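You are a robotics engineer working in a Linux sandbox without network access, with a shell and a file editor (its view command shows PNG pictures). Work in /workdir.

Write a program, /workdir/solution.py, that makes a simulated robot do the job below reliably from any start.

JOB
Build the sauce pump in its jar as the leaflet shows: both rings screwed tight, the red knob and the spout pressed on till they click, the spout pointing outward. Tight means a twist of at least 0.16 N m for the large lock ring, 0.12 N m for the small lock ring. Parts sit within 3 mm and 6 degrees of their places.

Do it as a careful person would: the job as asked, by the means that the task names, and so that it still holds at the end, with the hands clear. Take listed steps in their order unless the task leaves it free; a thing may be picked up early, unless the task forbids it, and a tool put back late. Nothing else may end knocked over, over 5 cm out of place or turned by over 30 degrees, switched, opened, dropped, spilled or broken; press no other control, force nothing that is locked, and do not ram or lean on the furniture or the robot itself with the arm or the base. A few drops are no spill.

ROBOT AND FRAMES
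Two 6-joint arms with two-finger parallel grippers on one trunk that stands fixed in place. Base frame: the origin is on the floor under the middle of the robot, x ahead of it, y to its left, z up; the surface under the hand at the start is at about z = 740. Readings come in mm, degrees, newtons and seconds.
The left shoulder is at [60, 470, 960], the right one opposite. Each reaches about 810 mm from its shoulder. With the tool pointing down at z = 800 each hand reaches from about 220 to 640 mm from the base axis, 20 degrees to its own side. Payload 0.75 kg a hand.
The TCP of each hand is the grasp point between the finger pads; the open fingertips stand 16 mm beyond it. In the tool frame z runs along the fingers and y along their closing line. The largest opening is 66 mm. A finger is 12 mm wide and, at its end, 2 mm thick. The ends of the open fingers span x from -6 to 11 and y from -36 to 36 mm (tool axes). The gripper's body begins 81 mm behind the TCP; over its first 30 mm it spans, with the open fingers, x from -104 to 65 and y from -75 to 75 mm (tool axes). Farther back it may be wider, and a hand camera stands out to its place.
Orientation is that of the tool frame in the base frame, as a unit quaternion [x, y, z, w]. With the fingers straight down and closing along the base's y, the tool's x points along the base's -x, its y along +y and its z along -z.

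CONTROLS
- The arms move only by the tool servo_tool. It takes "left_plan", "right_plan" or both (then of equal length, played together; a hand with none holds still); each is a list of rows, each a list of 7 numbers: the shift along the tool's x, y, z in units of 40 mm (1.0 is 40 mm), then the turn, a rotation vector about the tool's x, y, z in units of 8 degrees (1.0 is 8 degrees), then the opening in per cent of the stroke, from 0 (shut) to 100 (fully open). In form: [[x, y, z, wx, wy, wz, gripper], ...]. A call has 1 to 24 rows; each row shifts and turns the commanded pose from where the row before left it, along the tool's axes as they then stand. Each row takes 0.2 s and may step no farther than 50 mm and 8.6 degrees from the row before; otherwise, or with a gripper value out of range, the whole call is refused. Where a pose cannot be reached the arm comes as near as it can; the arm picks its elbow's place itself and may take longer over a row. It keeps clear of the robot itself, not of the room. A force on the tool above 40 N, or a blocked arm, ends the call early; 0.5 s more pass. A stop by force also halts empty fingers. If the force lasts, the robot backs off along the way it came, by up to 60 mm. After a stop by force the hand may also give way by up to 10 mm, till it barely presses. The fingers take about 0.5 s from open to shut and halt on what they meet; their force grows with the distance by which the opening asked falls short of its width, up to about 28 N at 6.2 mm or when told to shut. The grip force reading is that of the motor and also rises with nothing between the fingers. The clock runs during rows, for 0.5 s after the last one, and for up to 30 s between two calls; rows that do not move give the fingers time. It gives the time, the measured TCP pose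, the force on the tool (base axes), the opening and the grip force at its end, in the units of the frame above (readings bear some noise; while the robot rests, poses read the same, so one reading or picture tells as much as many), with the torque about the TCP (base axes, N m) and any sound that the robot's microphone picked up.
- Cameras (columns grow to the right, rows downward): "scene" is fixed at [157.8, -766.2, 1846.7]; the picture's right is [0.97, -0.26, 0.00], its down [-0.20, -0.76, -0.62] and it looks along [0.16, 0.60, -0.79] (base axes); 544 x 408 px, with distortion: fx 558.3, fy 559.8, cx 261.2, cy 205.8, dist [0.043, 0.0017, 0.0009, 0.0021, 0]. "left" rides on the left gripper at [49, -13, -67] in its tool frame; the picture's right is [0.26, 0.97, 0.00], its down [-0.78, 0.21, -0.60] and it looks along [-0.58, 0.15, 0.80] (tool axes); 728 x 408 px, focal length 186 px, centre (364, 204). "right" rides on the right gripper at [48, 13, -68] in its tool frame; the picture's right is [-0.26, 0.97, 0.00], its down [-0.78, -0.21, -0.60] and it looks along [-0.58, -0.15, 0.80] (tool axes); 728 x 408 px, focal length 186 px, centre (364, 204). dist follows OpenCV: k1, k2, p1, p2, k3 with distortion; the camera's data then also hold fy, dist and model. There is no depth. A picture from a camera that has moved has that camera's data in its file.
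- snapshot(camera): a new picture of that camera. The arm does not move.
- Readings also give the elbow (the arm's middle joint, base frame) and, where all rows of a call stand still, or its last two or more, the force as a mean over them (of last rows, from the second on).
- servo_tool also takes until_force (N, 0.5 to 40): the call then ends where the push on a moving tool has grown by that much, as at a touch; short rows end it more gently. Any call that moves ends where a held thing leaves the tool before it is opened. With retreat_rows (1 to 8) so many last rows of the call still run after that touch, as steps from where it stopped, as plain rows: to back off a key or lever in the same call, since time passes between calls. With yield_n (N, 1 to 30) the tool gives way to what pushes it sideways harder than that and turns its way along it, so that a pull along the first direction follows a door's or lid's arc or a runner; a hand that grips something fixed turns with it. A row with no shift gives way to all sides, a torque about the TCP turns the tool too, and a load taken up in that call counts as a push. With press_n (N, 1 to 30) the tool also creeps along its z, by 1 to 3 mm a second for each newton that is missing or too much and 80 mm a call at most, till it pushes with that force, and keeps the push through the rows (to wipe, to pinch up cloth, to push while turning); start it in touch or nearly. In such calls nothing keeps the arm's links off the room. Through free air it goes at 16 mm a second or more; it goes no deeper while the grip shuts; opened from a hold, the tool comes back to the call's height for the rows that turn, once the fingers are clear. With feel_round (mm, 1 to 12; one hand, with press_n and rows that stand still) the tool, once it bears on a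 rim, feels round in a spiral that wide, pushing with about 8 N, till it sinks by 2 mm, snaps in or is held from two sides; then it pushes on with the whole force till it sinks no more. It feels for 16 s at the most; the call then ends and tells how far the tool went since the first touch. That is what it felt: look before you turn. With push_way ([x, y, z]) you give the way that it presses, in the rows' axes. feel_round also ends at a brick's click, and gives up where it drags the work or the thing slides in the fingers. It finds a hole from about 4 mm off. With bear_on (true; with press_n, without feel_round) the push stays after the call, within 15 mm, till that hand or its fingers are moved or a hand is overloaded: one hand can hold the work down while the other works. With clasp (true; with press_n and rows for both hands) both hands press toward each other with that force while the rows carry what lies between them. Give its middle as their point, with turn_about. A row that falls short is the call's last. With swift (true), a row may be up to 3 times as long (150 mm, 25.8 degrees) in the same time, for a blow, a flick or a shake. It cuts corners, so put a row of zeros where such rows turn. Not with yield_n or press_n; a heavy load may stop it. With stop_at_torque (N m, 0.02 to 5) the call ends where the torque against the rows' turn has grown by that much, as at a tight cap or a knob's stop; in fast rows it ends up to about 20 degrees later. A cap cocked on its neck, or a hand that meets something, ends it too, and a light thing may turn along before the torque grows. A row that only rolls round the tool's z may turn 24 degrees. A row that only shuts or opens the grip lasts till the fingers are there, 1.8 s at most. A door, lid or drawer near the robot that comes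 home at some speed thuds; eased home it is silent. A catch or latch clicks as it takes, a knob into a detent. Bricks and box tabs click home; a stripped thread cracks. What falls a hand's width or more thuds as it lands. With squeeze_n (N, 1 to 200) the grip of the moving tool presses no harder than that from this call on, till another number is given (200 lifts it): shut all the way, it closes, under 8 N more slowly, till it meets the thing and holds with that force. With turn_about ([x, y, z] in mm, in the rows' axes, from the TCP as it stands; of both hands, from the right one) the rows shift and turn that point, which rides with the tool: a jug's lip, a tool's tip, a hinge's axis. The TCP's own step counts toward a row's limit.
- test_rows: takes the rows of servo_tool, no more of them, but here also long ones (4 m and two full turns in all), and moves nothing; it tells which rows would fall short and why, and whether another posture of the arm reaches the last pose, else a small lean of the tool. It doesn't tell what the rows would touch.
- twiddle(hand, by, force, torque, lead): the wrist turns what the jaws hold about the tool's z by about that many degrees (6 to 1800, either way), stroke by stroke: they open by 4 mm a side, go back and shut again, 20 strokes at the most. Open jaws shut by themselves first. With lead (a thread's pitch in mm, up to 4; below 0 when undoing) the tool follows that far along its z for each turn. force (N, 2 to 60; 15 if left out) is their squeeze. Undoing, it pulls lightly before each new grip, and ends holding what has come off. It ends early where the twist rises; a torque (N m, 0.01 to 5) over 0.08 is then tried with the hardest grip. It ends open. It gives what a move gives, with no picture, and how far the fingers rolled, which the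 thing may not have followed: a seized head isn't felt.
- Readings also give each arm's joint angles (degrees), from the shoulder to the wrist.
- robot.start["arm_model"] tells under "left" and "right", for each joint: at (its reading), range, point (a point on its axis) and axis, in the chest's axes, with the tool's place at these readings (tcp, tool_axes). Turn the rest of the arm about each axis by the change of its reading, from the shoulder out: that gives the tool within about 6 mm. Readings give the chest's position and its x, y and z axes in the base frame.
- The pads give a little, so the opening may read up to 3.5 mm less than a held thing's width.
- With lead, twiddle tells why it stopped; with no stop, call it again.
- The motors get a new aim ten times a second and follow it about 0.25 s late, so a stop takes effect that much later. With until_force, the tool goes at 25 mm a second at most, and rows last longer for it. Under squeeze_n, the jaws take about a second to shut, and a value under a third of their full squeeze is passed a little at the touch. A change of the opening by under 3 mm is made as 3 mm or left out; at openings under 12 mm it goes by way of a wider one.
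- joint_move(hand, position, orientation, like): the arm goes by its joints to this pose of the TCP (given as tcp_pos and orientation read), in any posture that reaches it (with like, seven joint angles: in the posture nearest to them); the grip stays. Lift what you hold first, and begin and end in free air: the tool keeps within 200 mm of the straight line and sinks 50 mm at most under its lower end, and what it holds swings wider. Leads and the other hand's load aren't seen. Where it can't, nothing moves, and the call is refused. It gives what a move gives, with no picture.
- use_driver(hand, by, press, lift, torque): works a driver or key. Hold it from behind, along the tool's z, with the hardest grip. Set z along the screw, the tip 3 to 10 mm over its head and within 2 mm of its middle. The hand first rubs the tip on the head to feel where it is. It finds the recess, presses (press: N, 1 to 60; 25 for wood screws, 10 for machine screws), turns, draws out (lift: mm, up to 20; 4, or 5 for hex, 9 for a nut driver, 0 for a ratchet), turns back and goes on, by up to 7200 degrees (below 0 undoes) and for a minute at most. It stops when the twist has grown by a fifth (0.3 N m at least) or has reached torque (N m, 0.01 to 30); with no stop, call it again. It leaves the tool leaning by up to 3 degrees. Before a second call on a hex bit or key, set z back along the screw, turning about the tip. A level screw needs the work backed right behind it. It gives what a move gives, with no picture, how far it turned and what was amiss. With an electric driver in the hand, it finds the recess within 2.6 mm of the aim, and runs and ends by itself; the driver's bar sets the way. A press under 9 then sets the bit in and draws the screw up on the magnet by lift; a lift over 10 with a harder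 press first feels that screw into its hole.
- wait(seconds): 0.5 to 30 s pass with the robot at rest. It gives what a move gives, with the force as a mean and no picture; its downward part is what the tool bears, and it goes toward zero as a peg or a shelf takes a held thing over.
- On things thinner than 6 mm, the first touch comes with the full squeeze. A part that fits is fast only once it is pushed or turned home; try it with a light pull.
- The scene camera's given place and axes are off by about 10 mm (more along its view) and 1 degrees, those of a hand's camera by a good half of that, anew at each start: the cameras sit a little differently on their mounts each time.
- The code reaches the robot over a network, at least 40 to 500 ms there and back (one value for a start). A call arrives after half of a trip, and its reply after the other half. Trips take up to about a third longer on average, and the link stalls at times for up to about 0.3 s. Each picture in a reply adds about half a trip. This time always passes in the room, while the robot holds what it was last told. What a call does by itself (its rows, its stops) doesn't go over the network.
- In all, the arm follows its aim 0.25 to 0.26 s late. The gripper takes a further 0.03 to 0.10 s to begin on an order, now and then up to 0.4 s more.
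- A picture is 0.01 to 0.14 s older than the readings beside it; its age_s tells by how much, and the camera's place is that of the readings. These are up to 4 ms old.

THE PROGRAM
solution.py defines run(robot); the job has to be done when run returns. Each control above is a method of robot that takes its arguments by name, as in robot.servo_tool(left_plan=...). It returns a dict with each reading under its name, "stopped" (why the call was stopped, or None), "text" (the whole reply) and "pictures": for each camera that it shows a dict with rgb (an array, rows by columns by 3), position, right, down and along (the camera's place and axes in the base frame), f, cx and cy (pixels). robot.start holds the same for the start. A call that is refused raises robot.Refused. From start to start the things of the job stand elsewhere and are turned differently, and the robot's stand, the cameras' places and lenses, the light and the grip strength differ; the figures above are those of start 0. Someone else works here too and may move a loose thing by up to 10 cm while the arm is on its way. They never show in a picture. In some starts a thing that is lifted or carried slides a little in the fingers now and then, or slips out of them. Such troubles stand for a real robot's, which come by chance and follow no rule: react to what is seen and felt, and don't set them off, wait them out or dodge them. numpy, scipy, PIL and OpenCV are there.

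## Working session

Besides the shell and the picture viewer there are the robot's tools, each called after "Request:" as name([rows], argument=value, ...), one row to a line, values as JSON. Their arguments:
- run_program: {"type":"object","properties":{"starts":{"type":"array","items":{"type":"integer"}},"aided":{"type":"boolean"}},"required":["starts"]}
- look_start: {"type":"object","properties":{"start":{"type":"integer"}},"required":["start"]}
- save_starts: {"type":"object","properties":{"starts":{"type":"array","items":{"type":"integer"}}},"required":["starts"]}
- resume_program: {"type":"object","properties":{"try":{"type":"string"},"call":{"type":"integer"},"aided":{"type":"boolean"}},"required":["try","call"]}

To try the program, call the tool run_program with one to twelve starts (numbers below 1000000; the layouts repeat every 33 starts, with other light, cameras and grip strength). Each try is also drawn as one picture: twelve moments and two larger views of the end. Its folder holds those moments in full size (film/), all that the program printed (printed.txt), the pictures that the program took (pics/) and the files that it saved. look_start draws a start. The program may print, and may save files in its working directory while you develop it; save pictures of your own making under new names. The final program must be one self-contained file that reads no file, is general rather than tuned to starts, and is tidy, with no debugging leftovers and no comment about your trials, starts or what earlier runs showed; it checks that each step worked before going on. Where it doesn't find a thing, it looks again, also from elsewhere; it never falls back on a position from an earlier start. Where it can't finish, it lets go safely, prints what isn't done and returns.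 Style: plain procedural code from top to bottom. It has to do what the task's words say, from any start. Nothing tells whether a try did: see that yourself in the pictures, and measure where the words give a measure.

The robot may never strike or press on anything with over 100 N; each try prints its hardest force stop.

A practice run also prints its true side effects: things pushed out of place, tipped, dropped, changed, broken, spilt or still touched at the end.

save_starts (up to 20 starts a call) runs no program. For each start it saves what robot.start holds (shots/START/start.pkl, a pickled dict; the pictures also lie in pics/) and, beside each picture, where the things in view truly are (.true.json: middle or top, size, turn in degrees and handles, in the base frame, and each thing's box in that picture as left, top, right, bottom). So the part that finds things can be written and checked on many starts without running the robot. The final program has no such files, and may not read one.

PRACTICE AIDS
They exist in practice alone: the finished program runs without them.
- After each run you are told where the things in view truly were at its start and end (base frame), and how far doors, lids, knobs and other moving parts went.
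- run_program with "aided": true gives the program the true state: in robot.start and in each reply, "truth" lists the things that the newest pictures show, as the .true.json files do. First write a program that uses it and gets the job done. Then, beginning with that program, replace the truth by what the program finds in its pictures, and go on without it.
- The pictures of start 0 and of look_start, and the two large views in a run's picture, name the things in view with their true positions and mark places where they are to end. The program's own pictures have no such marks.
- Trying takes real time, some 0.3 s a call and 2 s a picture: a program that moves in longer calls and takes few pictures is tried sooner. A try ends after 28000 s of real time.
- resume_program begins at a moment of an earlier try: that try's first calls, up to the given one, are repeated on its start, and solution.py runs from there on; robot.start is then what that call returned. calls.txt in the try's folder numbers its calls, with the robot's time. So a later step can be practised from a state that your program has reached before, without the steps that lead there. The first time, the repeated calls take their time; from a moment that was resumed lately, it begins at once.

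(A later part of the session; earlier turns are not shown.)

Request:
run_program(starts=[102,103,104,105,106,107,108,109,110,111], aided=true)

```text
start 102: the program ran to its end; ended at 46 s after 46 calls; force stops 0; side effects: none; picture: runs/028_start102/film.png
truly, at the start (base frame, mm): pump jar middle [517.0, 24.0, 796.0], turned 75.0 degrees; pump body middle [526.0, 247.0, 806.0], turned 18.0 degrees; large valve ball middle [561.0, -177.0, 749.0], turned -23.0 degrees; small valve ball middle [281.0, 21.0, 758.0], turned -63.0 degrees; pump spring middle [610.0, 334.0, 762.0], turned -87.0 degrees; piston rod middle [422.0, 239.0, 798.0], turned 117.0 degrees; pump lid middle [316.0, 263.0, 751.0], turned -89.0 degrees; guide bush middle [340.0, 391.0, 751.0], turned 6.0 degrees; portion collar middle [363.0, -19.0, 745.0], turned -62.0 degrees; portion collar middle [291.0, 22.0, 745.0], turned 160.0 degrees; large lock ring middle [422.0, -255.0, 754.0], turned -16.0 degrees; small lock ring middle [370.0, -83.0, 747.0], turned 12.0 degrees; plunger knob middle [326.0, -274.0, 751.0], turned -38.0 degrees; pump spout middle [376.0, 80.0, 751.0], turned -98.0 degrees; drying block middle [505.0, -170.0, 750.0], turned -90.0 degrees; wooden grip middle [430.0, 460.0, 780.0], turned 90.0 degrees
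truly, at the end (base frame, mm): pump jar middle [517.0, 24.0, 796.0], turned 75.0 degrees; pump body middle [526.0, 247.0, 806.0], turned 18.0 degrees; large valve ball middle [561.0, -177.0, 749.0], turned -23.0 degrees; small valve ball middle [281.0, 21.0, 758.0], turned -63.0 degrees; pump spring middle [610.0, 334.0, 762.0], turned -87.0 degrees; piston rod middle [422.0, 239.0, 798.0], turned 117.0 degrees; pump lid middle [316.0, 263.0, 751.0], turned -89.0 degrees; guide bush middle [340.0, 391.0, 751.0], turned 6.0 degrees; portion collar middle [363.0, -19.0, 745.0], turned -62.0 degrees; portion collar middle [291.0, 22.0, 745.0], turned 160.0 degrees; large lock ring middle [422.0, -255.0, 754.0], turned -16.0 degrees; small lock ring middle [370.0, -83.0, 747.0], turned 12.0 degrees; plunger knob middle [326.0, -274.0, 751.0], turned -38.0 degrees; pump spout middle [376.0, 80.0, 751.0], turned -98.0 degrees; wooden grip middle [430.0, 460.0, 780.0], turned 90.0 degrees; drying block middle [505.0, -170.0, 750.0], turned -90.0 degrees

start 103: the program ran to its end; ended at 47 s after 46 calls; force stops 0; side effects: none; picture: runs/028_start103/film.png
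truly, at the start (base frame, mm): pump jar middle [448.0, -56.0, 796.0], turned -86.0 degrees; pump body middle [588.0, 223.0, 806.0], turned 172.0 degrees; large valve ball middle [492.0, -177.0, 749.0], turned 134.0 degrees; small valve ball middle [606.0, -313.0, 747.0], turned 139.0 degrees; pump spring middle [385.0, 299.0, 762.0], turned 57.0 degrees; piston rod middle [491.0, 253.0, 798.0], turned 119.0 degrees; pump lid middle [365.0, 140.0, 751.0], turned -91.0 degrees; guide bush middle [409.0, -182.0, 751.0], turned -166.0 degrees; portion collar middle [501.0, 74.0, 745.0], turned 53.0 degrees; portion collar middle [318.0, -62.0, 745.0], turned -90.0 degrees; large lock ring middle [639.0, -102.0, 754.0], turned 3.0 degrees; small lock ring middle [602.0, -159.0, 747.0], turned 90.0 degrees; plunger knob middle [337.0, -174.0, 751.0], turned 143.0 degrees; pump spout middle [579.0, 51.0, 751.0], turned 84.0 degrees; wooden grip middle [480.0, 360.0, 780.0], turned 90.0 degrees; end knob middle [390.0, 380.0, 750.0], turned 90.0 degrees
truly, at the end (base frame, mm): pump jar middle [448.0, -56.0, 796.0], turned -86.0 degrees; pump body middle [588.0, 223.0, 806.0], turned 172.0 degrees; large valve ball middle [492.0, -177.0, 749.0], turned 134.0 degrees; small valve ball middle [606.0, -313.0, 747.0], turned 139.0 degrees; pump spring middle [385.0, 299.0, 762.0], turned 57.0 degrees; piston rod middle [491.0, 253.0, 798.0], turned 119.0 degrees; pump lid middle [365.0, 140.0, 751.0], turned -91.0 degrees; guide bush middle [409.0, -182.0, 751.0], turned -166.0 degrees; portion collar middle [501.0, 74.0, 745.0], turned 53.0 degrees; portion collar middle [318.0, -62.0, 745.0], turned -90.0 degrees; large lock ring middle [639.0, -102.0, 754.0], turned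 3.0 degrees; plunger knob middle [337.0, -174.0, 751.0], turned 143.0 degrees; pump spout middle [579.0, 51.0, 751.0], turned 84.0 degrees; wooden grip middle [480.0, 360.0, 780.0], turned 90.0 degrees; three-armed stem middle [562.0, 460.0, 812.0], turned -90.0 degrees; end knob middle [390.0, 380.0, 750.0], turned 90.0 degrees

start 104: the program ran to its end; ended at 69 s after 46 calls; force stops 0; side effects: none; picture: runs/028_start104/film.png
truly, at the start (base frame, mm): pump jar middle [485.0, -20.0, 796.0], turned -90.0 degrees; pump body middle [605.0, 145.0, 806.0], turned -76.0 degrees; large valve ball middle [550.0, -38.0, 749.0], turned -169.0 degrees; small valve ball middle [284.0, -218.0, 747.0], turned -153.0 degrees; pump spring middle [629.0, -48.0, 762.0], turned 132.0 degrees; piston rod middle [507.0, 285.0, 798.0], turned 59.0 degrees; pump lid middle [357.0, 162.0, 751.0], turned -76.0 degrees; guide bush middle [512.0, 144.0, 751.0], turned -2.0 degrees; portion collar middle [506.0, -300.0, 745.0], turned -42.0 degrees; portion collar middle [343.0, -4.0, 745.0], turned -89.0 degrees; large lock ring middle [420.0, -219.0, 754.0], turned -95.0 degrees; small lock ring middle [403.0, -140.0, 747.0], turned -172.0 degrees; plunger knob middle [312.0, -73.0, 751.0], turned 172.0 degrees; pump spout middle [732.0, -301.0, 751.0], turned -138.0 degrees; drying block middle [606.0, -196.0, 750.0], turned -89.0 degrees; wooden grip middle [480.0, 410.0, 780.0], turned 90.0 degrees
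truly, at the end (base frame, mm): pump jar middle [485.0, -20.0, 796.0], turned -90.0 degrees; pump body middle [605.0, 145.0, 806.0], turned -76.0 degrees; large valve ball middle [550.0, -38.0, 749.0], turned -169.0 degrees; small valve ball middle [284.0, -218.0, 747.0], turned -153.0 degrees; pump spring middle [629.0, -48.0, 762.0], turned 132.0 degrees; piston rod middle [507.0, 285.0, 798.0], turned 59.0 degrees; pump lid middle [357.0, 162.0, 751.0], turned -76.0 degrees; guide bush middle [512.0, 144.0, 751.0], turned -2.0 degrees; portion collar middle [506.0, -300.0, 745.0], turned -42.0 degrees; portion collar middle [343.0, -4.0, 745.0], turned -89.0 degrees; large lock ring middle [420.0, -219.0, 754.0], turned -95.0 degrees; small lock ring middle [403.0, -140.0, 747.0], turned -172.0 degrees; plunger knob middle [312.0, -73.0, 751.0], turned 172.0 degrees; pump spout middle [732.0, -301.0, 751.0], turned -138.0 degrees; wooden grip middle [480.0, 410.0, 780.0], turned 90.0 degrees; end knob middle [390.0, 430.0, 750.0], turned 90.0 degrees

start 105: the program ran to its end; ended at 49 s after 46 calls; force stops 0; side effects: none; picture: runs/028_start105/film.png
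truly, at the start (base frame, mm): pump jar middle [539.0, -39.0, 796.0], turned -157.0 degrees; pump body middle [593.0, 221.0, 806.0], turned 99.0 degrees; large valve ball middle [600.0, -151.0, 749.0], turned 27.0 degrees; small valve ball middle [295.0, -47.0, 747.0], turned -45.0 degrees; pump spring middle [567.0, 333.0, 762.0], turned -136.0 degrees; piston rod middle [519.0, 254.0, 798.0], turned 70.0 degrees; pump lid middle [362.0, 188.0, 751.0], turned -87.0 degrees; guide bush middle [297.0, -120.0, 751.0], turned -39.0 degrees; portion collar middle [477.0, 111.0, 745.0], turned -109.0 degrees; portion collar middle [397.0, -67.0, 745.0], turned 8.0 degrees; large lock ring middle [456.0, -175.0, 754.0], turned -95.0 degrees; small lock ring middle [333.0, -227.0, 747.0], turned 144.0 degrees; plunger knob middle [399.0, -250.0, 751.0], turned -90.0 degrees; pump spout middle [663.0, -261.0, 751.0], turned 24.0 degrees; drying block middle [555.0, -220.0, 750.0], turned -90.0 degrees; wooden grip middle [480.0, 410.0, 780.0], turned 90.0 degrees
truly, at the end (base frame, mm): pump jar middle [539.0, -39.0, 796.0], turned -157.0 degrees; pump body middle [593.0, 221.0, 806.0], turned 99.0 degrees; large valve ball middle [600.0, -151.0, 749.0], turned 27.0 degrees; small valve ball middle [295.0, -47.0, 747.0], turned -45.0 degrees; pump spring middle [567.0, 333.0, 762.0], turned -136.0 degrees; piston rod middle [519.0, 254.0, 798.0], turned 70.0 degrees; pump lid middle [362.0, 188.0, 751.0], turned -87.0 degrees; guide bush middle [297.0, -120.0, 751.0], turned -39.0 degrees; portion collar middle [477.0, 111.0, 745.0], turned -109.0 degrees; portion collar middle [397.0, -67.0, 745.0], turned 8.0 degrees; large lock ring middle [456.0, -175.0, 754.0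], turned -95.0 degrees; small lock ring middle [333.0, -227.0, 747.0], turned 144.0 degrees; plunger knob middle [399.0, -250.0, 751.0], turned -90.0 degrees; pump spout middle [663.0, -261.0, 751.0], turned 24.0 degrees; wooden grip middle [480.0, 410.0, 780.0], turned 90.0 degrees; end knob middle [390.0, 430.0, 750.0], turned 90.0 degrees

start 106: the program ran to its end; ended at 50 s after 46 calls; force stops 0; side effects: none; picture: runs/028_start106/film.png
truly, at the start (base frame, mm): pump jar middle [517.0, -19.0, 796.0], turned 68.0 degrees; pump body middle [571.0, 235.0, 806.0], turned -86.0 degrees; large valve ball middle [367.0, -225.0, 749.0], turned 60.0 degrees; small valve ball middle [408.0, -40.0, 747.0], turned 31.0 degrees; pump spring middle [547.0, 325.0, 762.0], turned -80.0 degrees; piston rod middle [411.0, 316.0, 798.0], turned 120.0 degrees; pump lid middle [469.0, 182.0, 751.0], turned -94.0 degrees; guide bush middle [308.0, 243.0, 751.0], turned -78.0 degrees; portion collar middle [370.0, 30.0, 745.0], turned 174.0 degrees; portion collar middle [294.0, 110.0, 745.0], turned -169.0 degrees; large lock ring middle [381.0, -150.0, 754.0], turned 12.0 degrees; small lock ring middle [727.0, -315.0, 747.0], turned 65.0 degrees; plunger knob middle [280.0, -163.0, 751.0], turned 57.0 degrees; pump spout middle [621.0, -163.0, 751.0], turned 140.0 degrees; wooden grip middle [480.0, 410.0, 780.0], turned 90.0 degrees; end knob middle [390.0, 430.0, 750.0], turned 90.0 degrees
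truly, at the end (base frame, mm): pump jar middle [517.0, -19.0, 796.0], turned 68.0 degrees; pump body middle [571.0, 235.0, 806.0], turned -86.0 degrees; large valve ball middle [367.0, -225.0, 749.0], turned 60.0 degrees; small valve ball middle [408.0, -40.0, 747.0], turned 31.0 degrees; pump spring middle [547.0, 325.0, 762.0], turned -80.0 degrees; piston rod middle [411.0, 316.0, 798.0], turned 120.0 degrees; pump lid middle [469.0, 182.0, 751.0], turned -94.0 degrees; guide bush middle [308.0, 243.0, 751.0], turned -78.0 degrees; portion collar middle [370.0, 30.0, 745.0], turned 174.0 degrees; portion collar middle [294.0, 110.0, 745.0], turned -169.0 degrees; large lock ring middle [381.0, -150.0, 754.0], turned 12.0 degrees; small lock ring middle [727.0, -315.0, 747.0], turned 65.0 degrees; plunger knob middle [280.0, -163.0, 751.0], turned 57.0 degrees; pump spout middle [621.0, -163.0, 751.0], turned 140.0 degrees; wooden grip middle [480.0, 410.0, 780.0], turned 90.0 degrees; end knob middle [390.0, 430.0, 750.0], turned 90.0 degrees

start 107: the program ran to its end; ended at 46 s after 46 calls; force stops 0; side effects: none; picture: runs/028_start107/film.png
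truly, at the start (base frame, mm): pump jar middle [436.0, 43.0, 796.0], turned -93.0 degrees; pump body middle [316.0, 378.0, 806.0], turned -50.0 degrees; large valve ball middle [468.0, 232.0, 749.0], turned -56.0 degrees; small valve ball middle [425.0, -306.0, 747.0], turned 173.0 degrees; pump spring middle [561.0, 369.0, 762.0], turned -110.0 degrees; piston rod middle [484.0, 323.0, 798.0], turned 83.0 degrees; pump lid middle [350.0, 225.0, 751.0], turned -93.0 degrees; guide bush middle [313.0, 94.0, 751.0], turned -160.0 degrees; portion collar middle [585.0, 185.0, 745.0], turned -66.0 degrees; portion collar middle [257.0, -165.0, 745.0], turned 164.0 degrees; large lock ring middle [390.0, -137.0, 754.0], turned -27.0 degrees; small lock ring middle [313.0, -80.0, 747.0], turned -176.0 degrees; plunger knob middle [392.0, -245.0, 751.0], turned -111.0 degrees; pump spout middle [586.0, -77.0, 751.0], turned 115.0 degrees; drying block middle [505.0, -170.0, 750.0], turned -90.0 degrees
truly, at the end (base frame, mm): pump jar middle [436.0, 43.0, 796.0], turned -93.0 degrees; pump body middle [316.0, 378.0, 806.0], turned -50.0 degrees; large valve ball middle [468.0, 232.0, 749.0], turned -56.0 degrees; small valve ball middle [425.0, -306.0, 747.0], turned 173.0 degrees; pump spring middle [561.0, 369.0, 762.0], turned -110.0 degrees; piston rod middle [484.0, 323.0, 798.0], turned 83.0 degrees; pump lid middle [350.0, 225.0, 751.0], turned -93.0 degrees; guide bush middle [313.0, 94.0, 751.0], turned -160.0 degrees; portion collar middle [585.0, 185.0, 745.0], turned -66.0 degrees; portion collar middle [257.0, -165.0, 745.0], turned 164.0 degrees; large lock ring middle [390.0, -137.0, 754.0], turned -27.0 degrees; small lock ring middle [313.0,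 -80.0, 747.0], turned -176.0 degrees; plunger knob middle [392.0, -245.0, 751.0], turned -111.0 degrees; pump spout middle [586.0, -77.0, 751.0], turned 115.0 degrees; sauce pump leaflet middle [749.0, 142.0, 873.0], turned -90.0 degrees; wooden grip middle [430.0, 460.0, 780.0], turned 90.0 degrees

start 108: the program ran to its end; ended at 61 s after 46 calls; force stops 0; side effects: none; picture: runs/028_start108/film.png
truly, at the start (base frame, mm): pump jar middle [595.0, 57.0, 796.0], turned 93.0 degrees; pump body middle [617.0, 433.0, 806.0], turned -36.0 degrees; large valve ball middle [495.0, 100.0, 749.0], turned 29.0 degrees; small valve ball middle [472.0, 48.0, 747.0], turned -122.0 degrees; pump spring middle [311.0, 249.0, 762.0], turned 105.0 degrees; piston rod middle [541.0, 317.0, 798.0], turned 113.0 degrees; pump lid middle [401.0, 185.0, 751.0], turned -92.0 degrees; guide bush middle [307.0, -26.0, 751.0], turned -174.0 degrees; portion collar middle [447.0, -274.0, 745.0], turned 102.0 degrees; portion collar middle [570.0, 216.0, 745.0], turned 33.0 degrees; large lock ring middle [384.0, -100.0, 754.0], turned 25.0 degrees; small lock ring middle [380.0, 44.0, 747.0], turned 14.0 degrees; plunger knob middle [680.0, -251.0, 751.0], turned -148.0 degrees; pump spout middle [628.0, -151.0, 751.0], turned 74.0 degrees; drying block middle [555.0, -170.0, 750.0], turned -90.0 degrees
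truly, at the end (base frame, mm): pump jar middle [595.0, 57.0, 796.0], turned 93.0 degrees; pump body middle [617.0, 433.0, 806.0], turned -36.0 degrees; large valve ball middle [495.0, 100.0, 749.0], turned 29.0 degrees; small valve ball middle [472.0, 48.0, 747.0], turned -122.0 degrees; pump spring middle [311.0, 249.0, 762.0], turned 105.0 degrees; piston rod middle [541.0, 317.0, 798.0], turned 113.0 degrees; pump lid middle [401.0, 185.0, 751.0], turned -92.0 degrees; guide bush middle [307.0, -26.0, 751.0], turned -174.0 degrees; portion collar middle [447.0, -274.0, 745.0], turned 102.0 degrees; portion collar middle [570.0, 216.0, 745.0], turned 33.0 degrees; large lock ring middle [384.0, -100.0, 754.0], turned 25.0 degrees; small lock ring middle [380.0, 44.0, 747.0], turned 14.0 degrees; plunger knob middle [680.0, -251.0, 751.0], turned -148.0 degrees; pump spout middle [628.0, -151.0, 751.0], turned 74.0 degrees; wooden grip middle [480.0, 460.0, 780.0], turned 90.0 degrees; drying block middle [555.0, -170.0, 750.0], turned -90.0 degrees

start 109: the program ran to its end; ended at 60 s after 46 calls; force stops 0; side effects: none; picture: runs/028_start109/film.png
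truly, at the start (base frame, mm): pump jar middle [462.0, -30.0, 796.0], turned -81.0 degrees; pump body middle [606.0, 221.0, 806.0], turned 4.0 degrees; large valve ball middle [341.0, 37.0, 749.0], turned -103.0 degrees; small valve ball middle [474.0, -150.0, 747.0], turned 42.0 degrees; pump spring middle [541.0, 123.0, 762.0], turned -122.0 degrees; piston rod middle [525.0, 320.0, 798.0], turned 118.0 degrees; pump lid middle [428.0, 170.0, 751.0], turned 71.0 degrees; guide bush middle [608.0, -31.0, 751.0], turned 93.0 degrees; portion collar middle [438.0, -227.0, 745.0], turned 76.0 degrees; portion collar middle [302.0, 230.0, 745.0], turned -9.0 degrees; large lock ring middle [332.0, -193.0, 754.0], turned 173.0 degrees; small lock ring middle [545.0, -359.0, 747.0], turned 40.0 degrees; plunger knob middle [290.0, 69.0, 751.0], turned 176.0 degrees; pump spout middle [633.0, -244.0, 751.0], turned -96.0 degrees; drying block middle [555.0, -220.0, 750.0], turned -90.0 degrees; wooden grip middle [480.0, 410.0, 780.0], turned 90.0 degrees
truly, at the end (base frame, mm): pump jar middle [462.0, -30.0, 796.0], turned -81.0 degrees; pump body middle [606.0, 221.0, 806.0], turned 4.0 degrees; large valve ball middle [341.0, 37.0, 749.0], turned -103.0 degrees; small valve ball middle [474.0, -150.0, 747.0], turned 42.0 degrees; pump spring middle [541.0, 123.0, 762.0], turned -122.0 degrees; piston rod middle [525.0, 320.0, 798.0], turned 118.0 degrees; pump lid middle [428.0, 170.0, 751.0], turned 71.0 degrees; guide bush middle [608.0, -31.0, 751.0], turned 93.0 degrees; portion collar middle [438.0, -227.0, 745.0], turned 76.0 degrees; portion collar middle [302.0, 230.0, 745.0], turned -9.0 degrees; large lock ring middle [332.0, -193.0, 754.0], turned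 173.0 degrees; small lock ring middle [545.0, -359.0, 747.0], turned 40.0 degrees; plunger knob middle [290.0, 69.0, 751.0], turned 176.0 degrees; pump spout middle [633.0, -244.0, 751.0], turned -96.0 degrees; wooden grip middle [480.0, 410.0, 780.0], turned 90.0 degrees; end knob middle [390.0, 430.0, 750.0], turned 90.0 degrees

start 110: the program ran to its end; ended at 69 s after 46 calls; force stops 0; side effects: none; picture: runs/028_start110/film.png
truly, at the start (base frame, mm): pump jar middle [426.0, -29.0, 796.0], turned 90.0 degrees; pump body middle [576.0, 72.0, 806.0], turned -137.0 degrees; large valve ball middle [580.0, -35.0, 749.0], turned -102.0 degrees; small valve ball middle [627.0, -232.0, 747.0], turned 134.0 degrees; pump spring middle [491.0, 253.0, 762.0], turned 31.0 degrees; piston rod middle [535.0, 306.0, 798.0], turned 83.0 degrees; pump lid middle [400.0, 137.0, 751.0], turned 11.0 degrees; guide bush middle [416.0, 244.0, 751.0], turned -157.0 degrees; portion collar middle [319.0, -146.0, 745.0], turned -135.0 degrees; portion collar middle [296.0, -76.0, 745.0], turned 107.0 degrees; large lock ring middle [366.0, -286.0, 754.0], turned -175.0 degrees; small lock ring middle [651.0, -165.0, 747.0], turned -169.0 degrees; plunger knob middle [306.0, 18.0, 751.0], turned 119.0 degrees; pump spout middle [510.0, -309.0, 758.0], turned -58.0 degrees; drying block middle [524.0, -248.0, 750.0], turned -84.0 degrees; wooden grip middle [480.0, 410.0, 780.0], turned 90.0 degrees
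truly, at the end (base frame, mm): pump jar middle [426.0, -29.0, 796.0], turned 90.0 degrees; pump body middle [576.0, 72.0, 806.0], turned -137.0 degrees; large valve ball middle [580.0, -35.0, 749.0], turned -102.0 degrees; small valve ball middle [627.0, -232.0, 747.0], turned 134.0 degrees; pump spring middle [491.0, 253.0, 762.0], turned 31.0 degrees; piston rod middle [535.0, 306.0, 798.0], turned 83.0 degrees; pump lid middle [400.0, 137.0, 751.0], turned 11.0 degrees; guide bush middle [416.0, 244.0, 751.0], turned -157.0 degrees; portion collar middle [319.0, -146.0, 745.0], turned -135.0 degrees; portion collar middle [296.0, -76.0, 745.0], turned 107.0 degrees; large lock ring middle [366.0, -286.0, 754.0], turned -175.0 degrees; small lock ring middle [651.0, -165.0, 747.0], turned -169.0 degrees; plunger knob middle [306.0, 18.0, 751.0], turned 119.0 degrees; pump spout middle [510.0, -309.0, 758.0], turned -58.0 degrees; wooden grip middle [480.0, 410.0, 780.0], turned 90.0 degrees; drying block middle [524.0, -248.0, 750.0], turned -84.0 degrees

start 111: the program ran to its end; ended at 49 s after 46 calls; force stops 0; side effects: none; picture: runs/028_start111/film.png
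truly, at the start (base frame, mm): pump jar middle [549.0, 8.0, 796.0], turned -167.0 degrees; pump body middle [579.0, 150.0, 806.0], turned 51.0 degrees; large valve ball middle [293.0, -134.0, 749.0], turned -18.0 degrees; small valve ball middle [518.0, -267.0, 747.0], turned -139.0 degrees; pump spring middle [432.0, 301.0, 762.0], turned -121.0 degrees; piston rod middle [422.0, 380.0, 798.0], turned 102.0 degrees; pump lid middle [454.0, 173.0, 751.0], turned -94.0 degrees; guide bush middle [354.0, -117.0, 751.0], turned 159.0 degrees; portion collar middle [314.0, 69.0, 745.0], turned -152.0 degrees; portion collar middle [312.0, 259.0, 745.0], turned 95.0 degrees; large lock ring middle [452.0, -251.0, 754.0], turned 167.0 degrees; small lock ring middle [382.0, 55.0, 747.0], turned 87.0 degrees; plunger knob middle [418.0, -49.0, 751.0], turned -90.0 degrees; pump spout middle [636.0, -227.0, 751.0], turned 86.0 degrees; drying block middle [555.0, -170.0, 750.0], turned -90.0 degrees
truly, at the end (base frame, mm): pump jar middle [549.0, 8.0, 796.0], turned -167.0 degrees; pump body middle [579.0, 150.0, 806.0], turned 51.0 degrees; large valve ball middle [293.0, -134.0, 749.0], turned -18.0 degrees; small valve ball middle [518.0, -267.0, 747.0], turned -139.0 degrees; pump spring middle [432.0, 301.0, 762.0], turned -121.0 degrees; piston rod middle [422.0, 380.0, 798.0], turned 102.0 degrees; pump lid middle [454.0, 173.0, 751.0], turned -94.0 degrees; guide bush middle [354.0, -117.0, 751.0], turned 159.0 degrees; portion collar middle [314.0, 69.0, 745.0], turned -152.0 degrees; portion collar middle [312.0, 259.0, 745.0], turned 95.0 degrees; large lock ring middle [452.0, -251.0, 754.0], turned 167.0 degrees; small lock ring middle [382.0, 55.0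, 747.0], turned 87.0 degrees; plunger knob middle [418.0, -49.0, 751.0], turned -90.0 degrees; pump spout middle [636.0, -227.0, 751.0], turned 86.0 degrees; wooden grip middle [480.0, 460.0, 780.0], turned 90.0 degrees; drying block middle [555.0, -170.0, 750.0], turned -90.0 degrees
```

```bash
cd /workdir; cat runs/028_*/log.txt
```

```text
  45.7 #46 real time 62
  47.1 #46 real time 63
  67.1 #46 real time 69
  48.7 #46 real time 64
  49.9 #46 real time 66
  45.6 #46 real time 64
  60.0 #46 real time 65
  58.7 #46 real time 74
  67.2 #46 real time 82
  48.5 #46 real time 63
```

Request:
run_program(starts=[112,113,114,115,116,117,118,119,120,121], aided=true)

```text
start 112: the program ran to its end; ended at 55 s after 46 calls; force stops 0; side effects: none; picture: runs/029_start112/film.png
truly, at the start (base frame, mm): pump jar middle [472.0, -30.0, 796.0], turned -87.0 degrees; pump body middle [565.0, 306.0, 806.0], turned 8.0 degrees; large valve ball middle [593.0, -26.0, 749.0], turned 133.0 degrees; small valve ball middle [481.0, -212.0, 747.0], turned 72.0 degrees; pump spring middle [469.0, 86.0, 762.0], turned -20.0 degrees; piston rod middle [455.0, 310.0, 798.0], turned 96.0 degrees; pump lid middle [422.0, 198.0, 751.0], turned -16.0 degrees; guide bush middle [414.0, 372.0, 751.0], turned -72.0 degrees; portion collar middle [620.0, 102.0, 745.0], turned -24.0 degrees; portion collar middle [383.0, 96.0, 745.0], turned -50.0 degrees; large lock ring middle [397.0, -165.0, 754.0], turned -13.0 degrees; small lock ring middle [394.0, -315.0, 747.0], turned 53.0 degrees; plunger knob middle [287.0, 24.0, 751.0], turned 157.0 degrees; pump spout middle [544.0, -346.0, 751.0], turned 93.0 degrees; drying block middle [555.0, -220.0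, 750.0], turned -90.0 degrees; wooden grip middle [480.0, 410.0, 780.0], turned 90.0 degrees
truly, at the end (base frame, mm): pump jar middle [472.0, -30.0, 796.0], turned -87.0 degrees; pump body middle [565.0, 306.0, 806.0], turned 8.0 degrees; large valve ball middle [593.0, -26.0, 749.0], turned 133.0 degrees; pump spring middle [469.0, 86.0, 762.0], turned -20.0 degrees; piston rod middle [455.0, 310.0, 798.0], turned 96.0 degrees; pump lid middle [422.0, 198.0, 751.0], turned -16.0 degrees; guide bush middle [414.0, 372.0, 751.0], turned -72.0 degrees; portion collar middle [620.0, 102.0, 745.0], turned -24.0 degrees; portion collar middle [383.0, 96.0, 745.0], turned -50.0 degrees; large lock ring middle [397.0, -165.0, 754.0], turned -13.0 degrees; small lock ring middle [394.0, -315.0, 747.0], turned 53.0 degrees; plunger knob middle [287.0, 24.0, 751.0], turned 157.0 degrees; pump spout middle [544.0, -346.0, 751.0], turned 93.0 degrees; wooden grip middle [480.0, 410.0, 780.0], turned 90.0 degrees; end knob middle [390.0, 430.0, 750.0], turned 90.0 degrees; three-armed stem middle [562.0, 510.0, 812.0], turned -90.0 degrees

start 113: the program ran to its end; ended at 72 s after 46 calls; force stops 0; side effects: none; picture: runs/029_start113/film.png
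truly, at the start (base frame, mm): pump jar middle [524.0, -39.0, 796.0], turned -86.0 degrees; pump body middle [551.0, 244.0, 806.0], turned -172.0 degrees; large valve ball middle [324.0, -7.0, 749.0], turned -4.0 degrees; small valve ball middle [307.0, -129.0, 747.0], turned -13.0 degrees; pump spring middle [352.0, 264.0, 762.0], turned 138.0 degrees; piston rod middle [527.0, 331.0, 798.0], turned 61.0 degrees; pump lid middle [363.0, 117.0, 751.0], turned -106.0 degrees; guide bush middle [532.0, 130.0, 751.0], turned -161.0 degrees; portion collar middle [347.0, -156.0, 745.0], turned -37.0 degrees; portion collar middle [430.0, -137.0, 745.0], turned -41.0 degrees; large lock ring middle [440.0, -256.0, 754.0], turned -131.0 degrees; small lock ring middle [630.0, -152.0, 747.0], turned -93.0 degrees; plunger knob middle [456.0, -331.0, 751.0], turned -91.0 degrees; pump spout middle [613.0, -62.0, 751.0], turned 102.0 degrees; drying block middle [555.0, -220.0, 750.0], turned -90.0 degrees; wooden grip middle [480.0, 410.0, 780.0], turned 90.0 degrees
truly, at the end (base frame, mm): pump jar middle [524.0, -39.0, 796.0], turned -86.0 degrees; pump body middle [551.0, 244.0, 806.0], turned -172.0 degrees; large valve ball middle [324.0, -7.0, 749.0], turned -4.0 degrees; small valve ball middle [307.0, -129.0, 747.0], turned -13.0 degrees; pump spring middle [352.0, 264.0, 762.0], turned 138.0 degrees; piston rod middle [527.0, 331.0, 798.0], turned 61.0 degrees; pump lid middle [363.0, 117.0, 751.0], turned -106.0 degrees; guide bush middle [532.0, 130.0, 751.0], turned -161.0 degrees; portion collar middle [347.0, -156.0, 745.0], turned -37.0 degrees; portion collar middle [430.0, -137.0, 745.0], turned -41.0 degrees; large lock ring middle [440.0, -256.0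, 754.0], turned -131.0 degrees; small lock ring middle [630.0, -152.0, 747.0], turned -93.0 degrees; plunger knob middle [456.0, -331.0, 751.0], turned -91.0 degrees; pump spout middle [613.0, -62.0, 751.0], turned 102.0 degrees; wooden grip middle [480.0, 410.0, 780.0], turned 90.0 degrees; end knob middle [390.0, 430.0, 750.0], turned 90.0 degrees

start 114: the program ran to its end; ended at 63 s after 46 calls; force stops 0; side effects: none; picture: runs/029_start114/film.png
truly, at the start (base frame, mm): pump jar middle [507.0, -34.0, 796.0], turned -97.0 degrees; pump body middle [599.0, 128.0, 806.0], turned -163.0 degrees; large valve ball middle [313.0, -49.0, 749.0], turned 117.0 degrees; small valve ball middle [439.0, -287.0, 747.0], turned -54.0 degrees; pump spring middle [464.0, 110.0, 762.0], turned 58.0 degrees; piston rod middle [498.0, 273.0, 798.0], turned 94.0 degrees; pump lid middle [347.0, 252.0, 751.0], turned 66.0 degrees; guide bush middle [672.0, 255.0, 751.0], turned -93.0 degrees; portion collar middle [370.0, -96.0, 745.0], turned -119.0 degrees; portion collar middle [428.0, -177.0, 745.0], turned 112.0 degrees; large lock ring middle [335.0, -228.0, 754.0], turned -162.0 degrees; small lock ring middle [618.0, -91.0, 747.0], turned -30.0 degrees; plunger knob middle [327.0, 9.0, 751.0], turned -120.0 degrees; pump spout middle [610.0, -215.0, 751.0], turned 125.0 degrees; drying block middle [555.0, -220.0, 750.0], turned -90.0 degrees; wooden grip middle [480.0, 410.0, 780.0], turned 90.0 degrees
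truly, at the end (base frame, mm): pump jar middle [507.0, -34.0, 796.0], turned -97.0 degrees; pump body middle [599.0, 128.0, 806.0], turned -163.0 degrees; large valve ball middle [313.0, -49.0, 749.0], turned 117.0 degrees; small valve ball middle [439.0, -287.0, 747.0], turned -54.0 degrees; pump spring middle [464.0, 110.0, 762.0], turned 58.0 degrees; piston rod middle [498.0, 273.0, 798.0], turned 94.0 degrees; pump lid middle [347.0, 252.0, 751.0], turned 66.0 degrees; guide bush middle [672.0, 255.0, 751.0], turned -93.0 degrees; portion collar middle [370.0, -96.0, 745.0], turned -119.0 degrees; portion collar middle [428.0, -177.0, 745.0], turned 112.0 degrees; large lock ring middle [335.0, -228.0, 754.0], turned -162.0 degrees; small lock ring middle [618.0, -91.0, 747.0], turned -30.0 degrees; plunger knob middle [327.0, 9.0, 751.0], turned -120.0 degrees; pump spout middle [610.0, -215.0, 751.0], turned 125.0 degrees; wooden grip middle [480.0, 410.0, 780.0], turned 90.0 degrees; end knob middle [390.0, 430.0, 750.0], turned 90.0 degrees

start 115: the program ran to its end; ended at 49 s after 46 calls; force stops 0; side effects: none; picture: runs/029_start115/film.png
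truly, at the start (base frame, mm): pump jar middle [469.0, -87.0, 796.0], turned -87.0 degrees; pump body middle [313.0, 53.0, 806.0], turned 105.0 degrees; large valve ball middle [607.0, -191.0, 749.0], turned -150.0 degrees; small valve ball middle [563.0, -178.0, 747.0], turned -113.0 degrees; pump spring middle [357.0, 292.0, 762.0], turned 18.0 degrees; piston rod middle [425.0, 272.0, 798.0], turned 86.0 degrees; pump lid middle [414.0, 86.0, 751.0], turned -93.0 degrees; guide bush middle [384.0, 203.0, 751.0], turned 81.0 degrees; portion collar middle [363.0, -78.0, 745.0], turned -142.0 degrees; portion collar middle [634.0, -97.0, 745.0], turned 105.0 degrees; large lock ring middle [434.0, -225.0, 754.0], turned 172.0 degrees; small lock ring middle [663.0, -277.0, 747.0], turned 101.0 degrees; plunger knob middle [534.0, 100.0, 751.0], turned -57.0 degrees; pump spout middle [346.0, -322.0, 751.0], turned 179.0 degrees; drying block middle [555.0, -270.0, 750.0], turned -90.0 degrees; end knob middle [390.0, 380.0, 750.0], turned 90.0 degrees
truly, at the end (base frame, mm): pump jar middle [469.0, -87.0, 796.0], turned -87.0 degrees; pump body middle [313.0, 53.0, 806.0], turned 105.0 degrees; large valve ball middle [607.0, -191.0, 749.0], turned -150.0 degrees; small valve ball middle [563.0, -178.0, 747.0], turned -113.0 degrees; pump spring middle [357.0, 292.0, 762.0], turned 18.0 degrees; piston rod middle [425.0, 272.0, 798.0], turned 86.0 degrees; pump lid middle [414.0, 86.0, 751.0], turned -93.0 degrees; guide bush middle [384.0, 203.0, 751.0], turned 81.0 degrees; portion collar middle [363.0, -78.0, 745.0], turned -142.0 degrees; portion collar middle [634.0, -97.0, 745.0], turned 105.0 degrees; large lock ring middle [434.0, -225.0, 754.0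], turned 172.0 degrees; small lock ring middle [663.0, -277.0, 747.0], turned 101.0 degrees; plunger knob middle [534.0, 100.0, 751.0], turned -57.0 degrees; pump spout middle [346.0, -322.0, 751.0], turned 179.0 degrees; wooden grip middle [480.0, 360.0, 780.0], turned 90.0 degrees; three-armed stem middle [562.0, 460.0, 812.0], turned -90.0 degrees

start 116: the program ran to its end; ended at 46 s after 46 calls; force stops 0; side effects: none; picture: runs/029_start116/film.png
truly, at the start (base frame, mm): pump jar middle [491.0, 133.0, 796.0], turned -152.0 degrees; pump body middle [577.0, 412.0, 806.0], turned -123.0 degrees; large valve ball middle [312.0, 53.0, 749.0], turned 59.0 degrees; small valve ball middle [454.0, -24.0, 767.0], turned -75.0 degrees; pump spring middle [552.0, 271.0, 762.0], turned 38.0 degrees; piston rod middle [488.0, 379.0, 798.0], turned 92.0 degrees; pump lid middle [297.0, 376.0, 751.0], turned -86.0 degrees; guide bush middle [260.0, 188.0, 751.0], turned 133.0 degrees; portion collar middle [399.0, -22.0, 745.0], turned 118.0 degrees; portion collar middle [296.0, -12.0, 745.0], turned -58.0 degrees; large lock ring middle [382.0, -98.0, 754.0], turned -84.0 degrees; small lock ring middle [390.0, -165.0, 747.0], turned -110.0 degrees; plunger knob middle [301.0, -206.0, 751.0], turned -173.0 degrees; pump spout middle [631.0, -214.0, 751.0], turned -136.0 degrees; drying block middle [492.0, -74.0, 750.0], turned -68.0 degrees; wooden grip middle [430.0, 510.0, 780.0], turned 90.0 degrees
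truly, at the end (base frame, mm): pump jar middle [491.0, 133.0, 796.0], turned -152.0 degrees; pump body middle [577.0, 412.0, 806.0], turned -123.0 degrees; large valve ball middle [312.0, 53.0, 749.0], turned 59.0 degrees; small valve ball middle [454.0, -24.0, 767.0], turned -75.0 degrees; pump spring middle [552.0, 271.0, 762.0], turned 38.0 degrees; piston rod middle [488.0, 379.0, 798.0], turned 92.0 degrees; pump lid middle [297.0, 376.0, 751.0], turned -86.0 degrees; guide bush middle [260.0, 188.0, 751.0], turned 133.0 degrees; portion collar middle [399.0, -22.0, 745.0], turned 118.0 degrees; portion collar middle [296.0, -12.0, 745.0], turned -58.0 degrees; large lock ring middle [382.0, -98.0, 754.0], turned -84.0 degrees; small lock ring middle [390.0, -165.0, 747.0], turned -110.0 degrees; plunger knob middle [301.0, -206.0, 751.0], turned -173.0 degrees; pump spout middle [631.0, -214.0, 751.0], turned -136.0 degrees; sauce pump leaflet middle [750.0, 83.0, 873.0], turned -84.0 degrees; drying block middle [492.0, -74.0, 750.0], turned -68.0 degrees

start 117: the program ran to its end; ended at 64 s after 46 calls; force stops 0; side effects: none; picture: runs/029_start117/film.png
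truly, at the start (base frame, mm): pump jar middle [551.0, 25.0, 796.0], turned 121.0 degrees; pump body middle [670.0, 428.0, 806.0], turned -107.0 degrees; large valve ball middle [323.0, 99.0, 749.0], turned 153.0 degrees; small valve ball middle [478.0, -270.0, 747.0], turned -86.0 degrees; pump spring middle [388.0, 313.0, 762.0], turned 61.0 degrees; piston rod middle [558.0, 385.0, 798.0], turned 125.0 degrees; pump lid middle [468.0, 197.0, 751.0], turned -173.0 degrees; guide bush middle [585.0, 194.0, 751.0], turned 173.0 degrees; portion collar middle [354.0, 108.0, 745.0], turned -154.0 degrees; portion collar middle [317.0, -7.0, 745.0], turned -179.0 degrees; large lock ring middle [417.0, -270.0, 754.0], turned 57.0 degrees; small lock ring middle [379.0, 7.0, 747.0], turned -145.0 degrees; plunger knob middle [349.0, -104.0, 751.0], turned 68.0 degrees; pump spout middle [488.0, -140.0, 751.0], turned 103.0 degrees
truly, at the end (base frame, mm): pump jar middle [551.0, 25.0, 796.0], turned 121.0 degrees; pump body middle [670.0, 428.0, 806.0], turned -107.0 degrees; large valve ball middle [323.0, 99.0, 749.0], turned 153.0 degrees; small valve ball middle [478.0, -270.0, 747.0], turned -86.0 degrees; pump spring middle [388.0, 313.0, 762.0], turned 61.0 degrees; piston rod middle [558.0, 385.0, 798.0], turned 125.0 degrees; pump lid middle [468.0, 197.0, 751.0], turned -173.0 degrees; guide bush middle [585.0, 194.0, 751.0], turned 173.0 degrees; portion collar middle [354.0, 108.0, 745.0], turned -154.0 degrees; portion collar middle [317.0, -7.0, 745.0], turned -179.0 degrees; large lock ring middle [417.0, -270.0, 754.0], turned 57.0 degrees; small lock ring middle [379.0, 7.0, 747.0], turned -145.0 degrees; plunger knob middle [349.0, -104.0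, 751.0], turned 68.0 degrees; pump spout middle [488.0, -140.0, 751.0], turned 103.0 degrees; wooden grip middle [530.0, 460.0, 780.0], turned 90.0 degrees; end knob middle [440.0, 480.0, 750.0], turned 90.0 degrees

start 118: the program ran to its end; ended at 54 s after 46 calls; force stops 0; side effects: none; picture: runs/029_start118/film.png
truly, at the start (base frame, mm): pump jar middle [487.0, -128.0, 796.0], turned -85.0 degrees; pump body middle [340.0, 134.0, 806.0], turned -144.0 degrees; large valve ball middle [652.0, -373.0, 749.0], turned -119.0 degrees; small valve ball middle [322.0, -140.0, 747.0], turned 180.0 degrees; pump spring middle [505.0, 189.0, 762.0], turned -172.0 degrees; piston rod middle [558.0, 133.0, 798.0], turned 52.0 degrees; pump lid middle [560.0, 49.0, 751.0], turned 180.0 degrees; guide bush middle [418.0, -1.0, 751.0], turned 60.0 degrees; portion collar middle [642.0, -47.0, 745.0], turned 140.0 degrees; portion collar middle [335.0, -51.0, 745.0], turned -36.0 degrees; large lock ring middle [356.0, -365.0, 754.0], turned -84.0 degrees; small lock ring middle [625.0, -158.0, 747.0], turned -48.0 degrees; plunger knob middle [458.0, -387.0, 751.0], turned 86.0 degrees; pump spout middle [338.0, -215.0, 751.0], turned 11.0 degrees; drying block middle [555.0, -320.0, 750.0], turned -90.0 degrees; wooden grip middle [480.0, 310.0, 780.0], turned 90.0 degrees
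truly, at the end (base frame, mm): pump jar middle [487.0, -128.0, 796.0], turned -85.0 degrees; pump body middle [340.0, 134.0, 806.0], turned -144.0 degrees; large valve ball middle [652.0, -373.0, 749.0], turned -119.0 degrees; small valve ball middle [322.0, -140.0, 747.0], turned 180.0 degrees; pump spring middle [505.0, 189.0, 762.0], turned -172.0 degrees; piston rod middle [558.0, 133.0, 798.0], turned 52.0 degrees; pump lid middle [560.0, 49.0, 751.0], turned 180.0 degrees; guide bush middle [418.0, -1.0, 751.0], turned 60.0 degrees; portion collar middle [335.0, -51.0, 745.0], turned -36.0 degrees; large lock ring middle [356.0, -365.0, 754.0], turned -84.0 degrees; plunger knob middle [458.0, -387.0, 751.0], turned 86.0 degrees; pump spout middle [338.0, -215.0, 751.0], turned 11.0 degrees; wooden grip middle [480.0, 310.0, 780.0], turned 90.0 degrees; three-armed stem middle [562.0, 410.0, 812.0], turned -90.0 degrees; end knob middle [390.0, 330.0, 750.0], turned 90.0 degrees; heat guard middle [410.0, 420.0, 747.0], turned 90.0 degrees

start 119: the program ran to its end; ended at 47 s after 46 calls; force stops 0; side effects: none; picture: runs/029_start119/film.png
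truly, at the start (base frame, mm): pump jar middle [535.0, 16.0, 796.0], turned 170.0 degrees; pump body middle [586.0, 215.0, 806.0], turned -108.0 degrees; large valve ball middle [629.0, -215.0, 749.0], turned 142.0 degrees; small valve ball middle [362.0, -179.0, 747.0], turned 36.0 degrees; pump spring middle [465.0, 120.0, 762.0], turned 10.0 degrees; piston rod middle [479.0, 168.0, 798.0], turned 97.0 degrees; pump lid middle [367.0, 260.0, 751.0], turned 93.0 degrees; guide bush middle [281.0, 74.0, 751.0], turned -82.0 degrees; portion collar middle [357.0, -124.0, 745.0], turned -162.0 degrees; portion collar middle [401.0, 104.0, 745.0], turned 43.0 degrees; large lock ring middle [636.0, -107.0, 754.0], turned 140.0 degrees; small lock ring middle [483.0, -287.0, 747.0], turned -158.0 degrees; plunger knob middle [384.0, -249.0, 751.0], turned 151.0 degrees; pump spout middle [329.0, -34.0, 751.0], turned 93.0 degrees; drying block middle [555.0, -220.0, 750.0], turned -90.0 degrees; wooden grip middle [480.0, 410.0, 780.0], turned 90.0 degrees
truly, at the end (base frame, mm): pump jar middle [535.0, 16.0, 796.0], turned 170.0 degrees; pump body middle [586.0, 215.0, 806.0], turned -108.0 degrees; large valve ball middle [629.0, -215.0, 749.0], turned 142.0 degrees; small valve ball middle [362.0, -179.0, 747.0], turned 36.0 degrees; pump spring middle [465.0, 120.0, 762.0], turned 10.0 degrees; piston rod middle [479.0, 168.0, 798.0], turned 97.0 degrees; pump lid middle [367.0, 260.0, 751.0], turned 93.0 degrees; guide bush middle [281.0, 74.0, 751.0], turned -82.0 degrees; portion collar middle [357.0, -124.0, 745.0], turned -162.0 degrees; portion collar middle [401.0, 104.0, 745.0], turned 43.0 degrees; large lock ring middle [636.0, -107.0, 754.0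], turned 140.0 degrees; small lock ring middle [483.0, -287.0, 747.0], turned -158.0 degrees; plunger knob middle [384.0, -249.0, 751.0], turned 151.0 degrees; pump spout middle [329.0, -34.0, 751.0], turned 93.0 degrees; wooden grip middle [480.0, 410.0, 780.0], turned 90.0 degrees; end knob middle [390.0, 430.0, 750.0], turned 90.0 degrees

start 120: the program ran to its end; ended at 47 s after 46 calls; force stops 0; side effects: none; picture: runs/029_start120/film.png
truly, at the start (base frame, mm): pump jar middle [490.0, -133.0, 796.0], turned 90.0 degrees; pump body middle [633.0, 46.0, 806.0], turned 34.0 degrees; large valve ball middle [642.0, -370.0, 749.0], turned -13.0 degrees; small valve ball middle [417.0, -339.0, 747.0], turned 33.0 degrees; pump spring middle [603.0, 169.0, 762.0], turned 84.0 degrees; piston rod middle [538.0, 171.0, 798.0], turned 102.0 degrees; pump lid middle [419.0, 142.0, 751.0], turned 92.0 degrees; guide bush middle [662.0, 136.0, 751.0], turned -157.0 degrees; portion collar middle [372.0, -272.0, 745.0], turned 125.0 degrees; portion collar middle [448.0, 14.0, 745.0], turned 94.0 degrees; large lock ring middle [520.0, 20.0, 754.0], turned -42.0 degrees; small lock ring middle [353.0, -202.0, 747.0], turned 74.0 degrees; plunger knob middle [452.0, -260.0, 751.0], turned 27.0 degrees; pump spout middle [660.0, -71.0, 751.0], turned 89.0 degrees; drying block middle [605.0, -270.0, 750.0], turned -90.0 degrees; wooden grip middle [530.0, 360.0, 780.0], turned 90.0 degrees
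truly, at the end (base frame, mm): pump jar middle [490.0, -133.0, 796.0], turned 90.0 degrees; pump body middle [633.0, 46.0, 806.0], turned 34.0 degrees; large valve ball middle [642.0, -370.0, 749.0], turned -13.0 degrees; small valve ball middle [417.0, -339.0, 747.0], turned 33.0 degrees; pump spring middle [603.0, 169.0, 762.0], turned 84.0 degrees; piston rod middle [538.0, 171.0, 798.0], turned 102.0 degrees; pump lid middle [419.0, 142.0, 751.0], turned 92.0 degrees; guide bush middle [662.0, 136.0, 751.0], turned -157.0 degrees; portion collar middle [372.0, -272.0, 745.0], turned 125.0 degrees; portion collar middle [448.0, 14.0, 745.0], turned 94.0 degrees; large lock ring middle [520.0, 20.0, 754.0], turned -42.0 degrees; small lock ring middle [353.0, -202.0, 747.0], turned 74.0 degrees; plunger knob middle [452.0, -260.0, 751.0], turned 27.0 degrees; pump spout middle [660.0, -71.0, 751.0], turned 89.0 degrees; wooden grip middle [530.0, 360.0, 780.0], turned 90.0 degrees; end knob middle [440.0, 380.0, 750.0], turned 90.0 degrees

start 121: the program ran to its end; ended at 48 s after 46 calls; force stops 0; side effects: none; picture: runs/029_start121/film.png
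truly, at the start (base frame, mm): pump jar middle [513.0, -92.0, 796.0], turned -5.0 degrees; pump body middle [519.0, 50.0, 806.0], turned -170.0 degrees; large valve ball middle [394.0, -334.0, 749.0], turned 60.0 degrees; small valve ball middle [390.0, -131.0, 747.0], turned -14.0 degrees; pump spring middle [387.0, -24.0, 762.0], turned 114.0 degrees; piston rod middle [504.0, 131.0, 798.0], turned 77.0 degrees; pump lid middle [399.0, 111.0, 751.0], turned -92.0 degrees; guide bush middle [341.0, -163.0, 751.0], turned -55.0 degrees; portion collar middle [313.0, -267.0, 745.0], turned -161.0 degrees; portion collar middle [261.0, 228.0, 745.0], turned 137.0 degrees; large lock ring middle [289.0, -61.0, 754.0], turned -76.0 degrees; small lock ring middle [572.0, -279.0, 747.0], turned 72.0 degrees; plunger knob middle [406.0, -246.0, 751.0], turned 39.0 degrees; pump spout middle [570.0, -410.0, 751.0], turned 42.0 degrees; drying block middle [505.0, -270.0, 750.0], turned -90.0 degrees; wooden grip middle [430.0, 360.0, 780.0], turned 90.0 degrees
truly, at the end (base frame, mm): pump jar middle [513.0, -92.0, 796.0], turned -5.0 degrees; pump body middle [519.0, 50.0, 806.0], turned -170.0 degrees; large valve ball middle [394.0, -334.0, 749.0], turned 60.0 degrees; small valve ball middle [390.0, -131.0, 747.0], turned -14.0 degrees; pump spring middle [387.0, -24.0, 762.0], turned 114.0 degrees; piston rod middle [504.0, 131.0, 798.0], turned 77.0 degrees; pump lid middle [399.0, 111.0, 751.0], turned -92.0 degrees; guide bush middle [341.0, -163.0, 751.0], turned -55.0 degrees; portion collar middle [313.0, -267.0, 745.0], turned -161.0 degrees; portion collar middle [261.0, 228.0, 745.0], turned 137.0 degrees; large lock ring middle [289.0, -61.0, 754.0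], turned -76.0 degrees; small lock ring middle [572.0, -279.0, 747.0], turned 72.0 degrees; plunger knob middle [406.0, -246.0, 751.0], turned 39.0 degrees; pump spout middle [570.0, -410.0, 751.0], turned 42.0 degrees; wooden grip middle [430.0, 360.0, 780.0], turned 90.0 degrees; three-armed stem middle [512.0, 460.0, 812.0], turned -90.0 degrees
```

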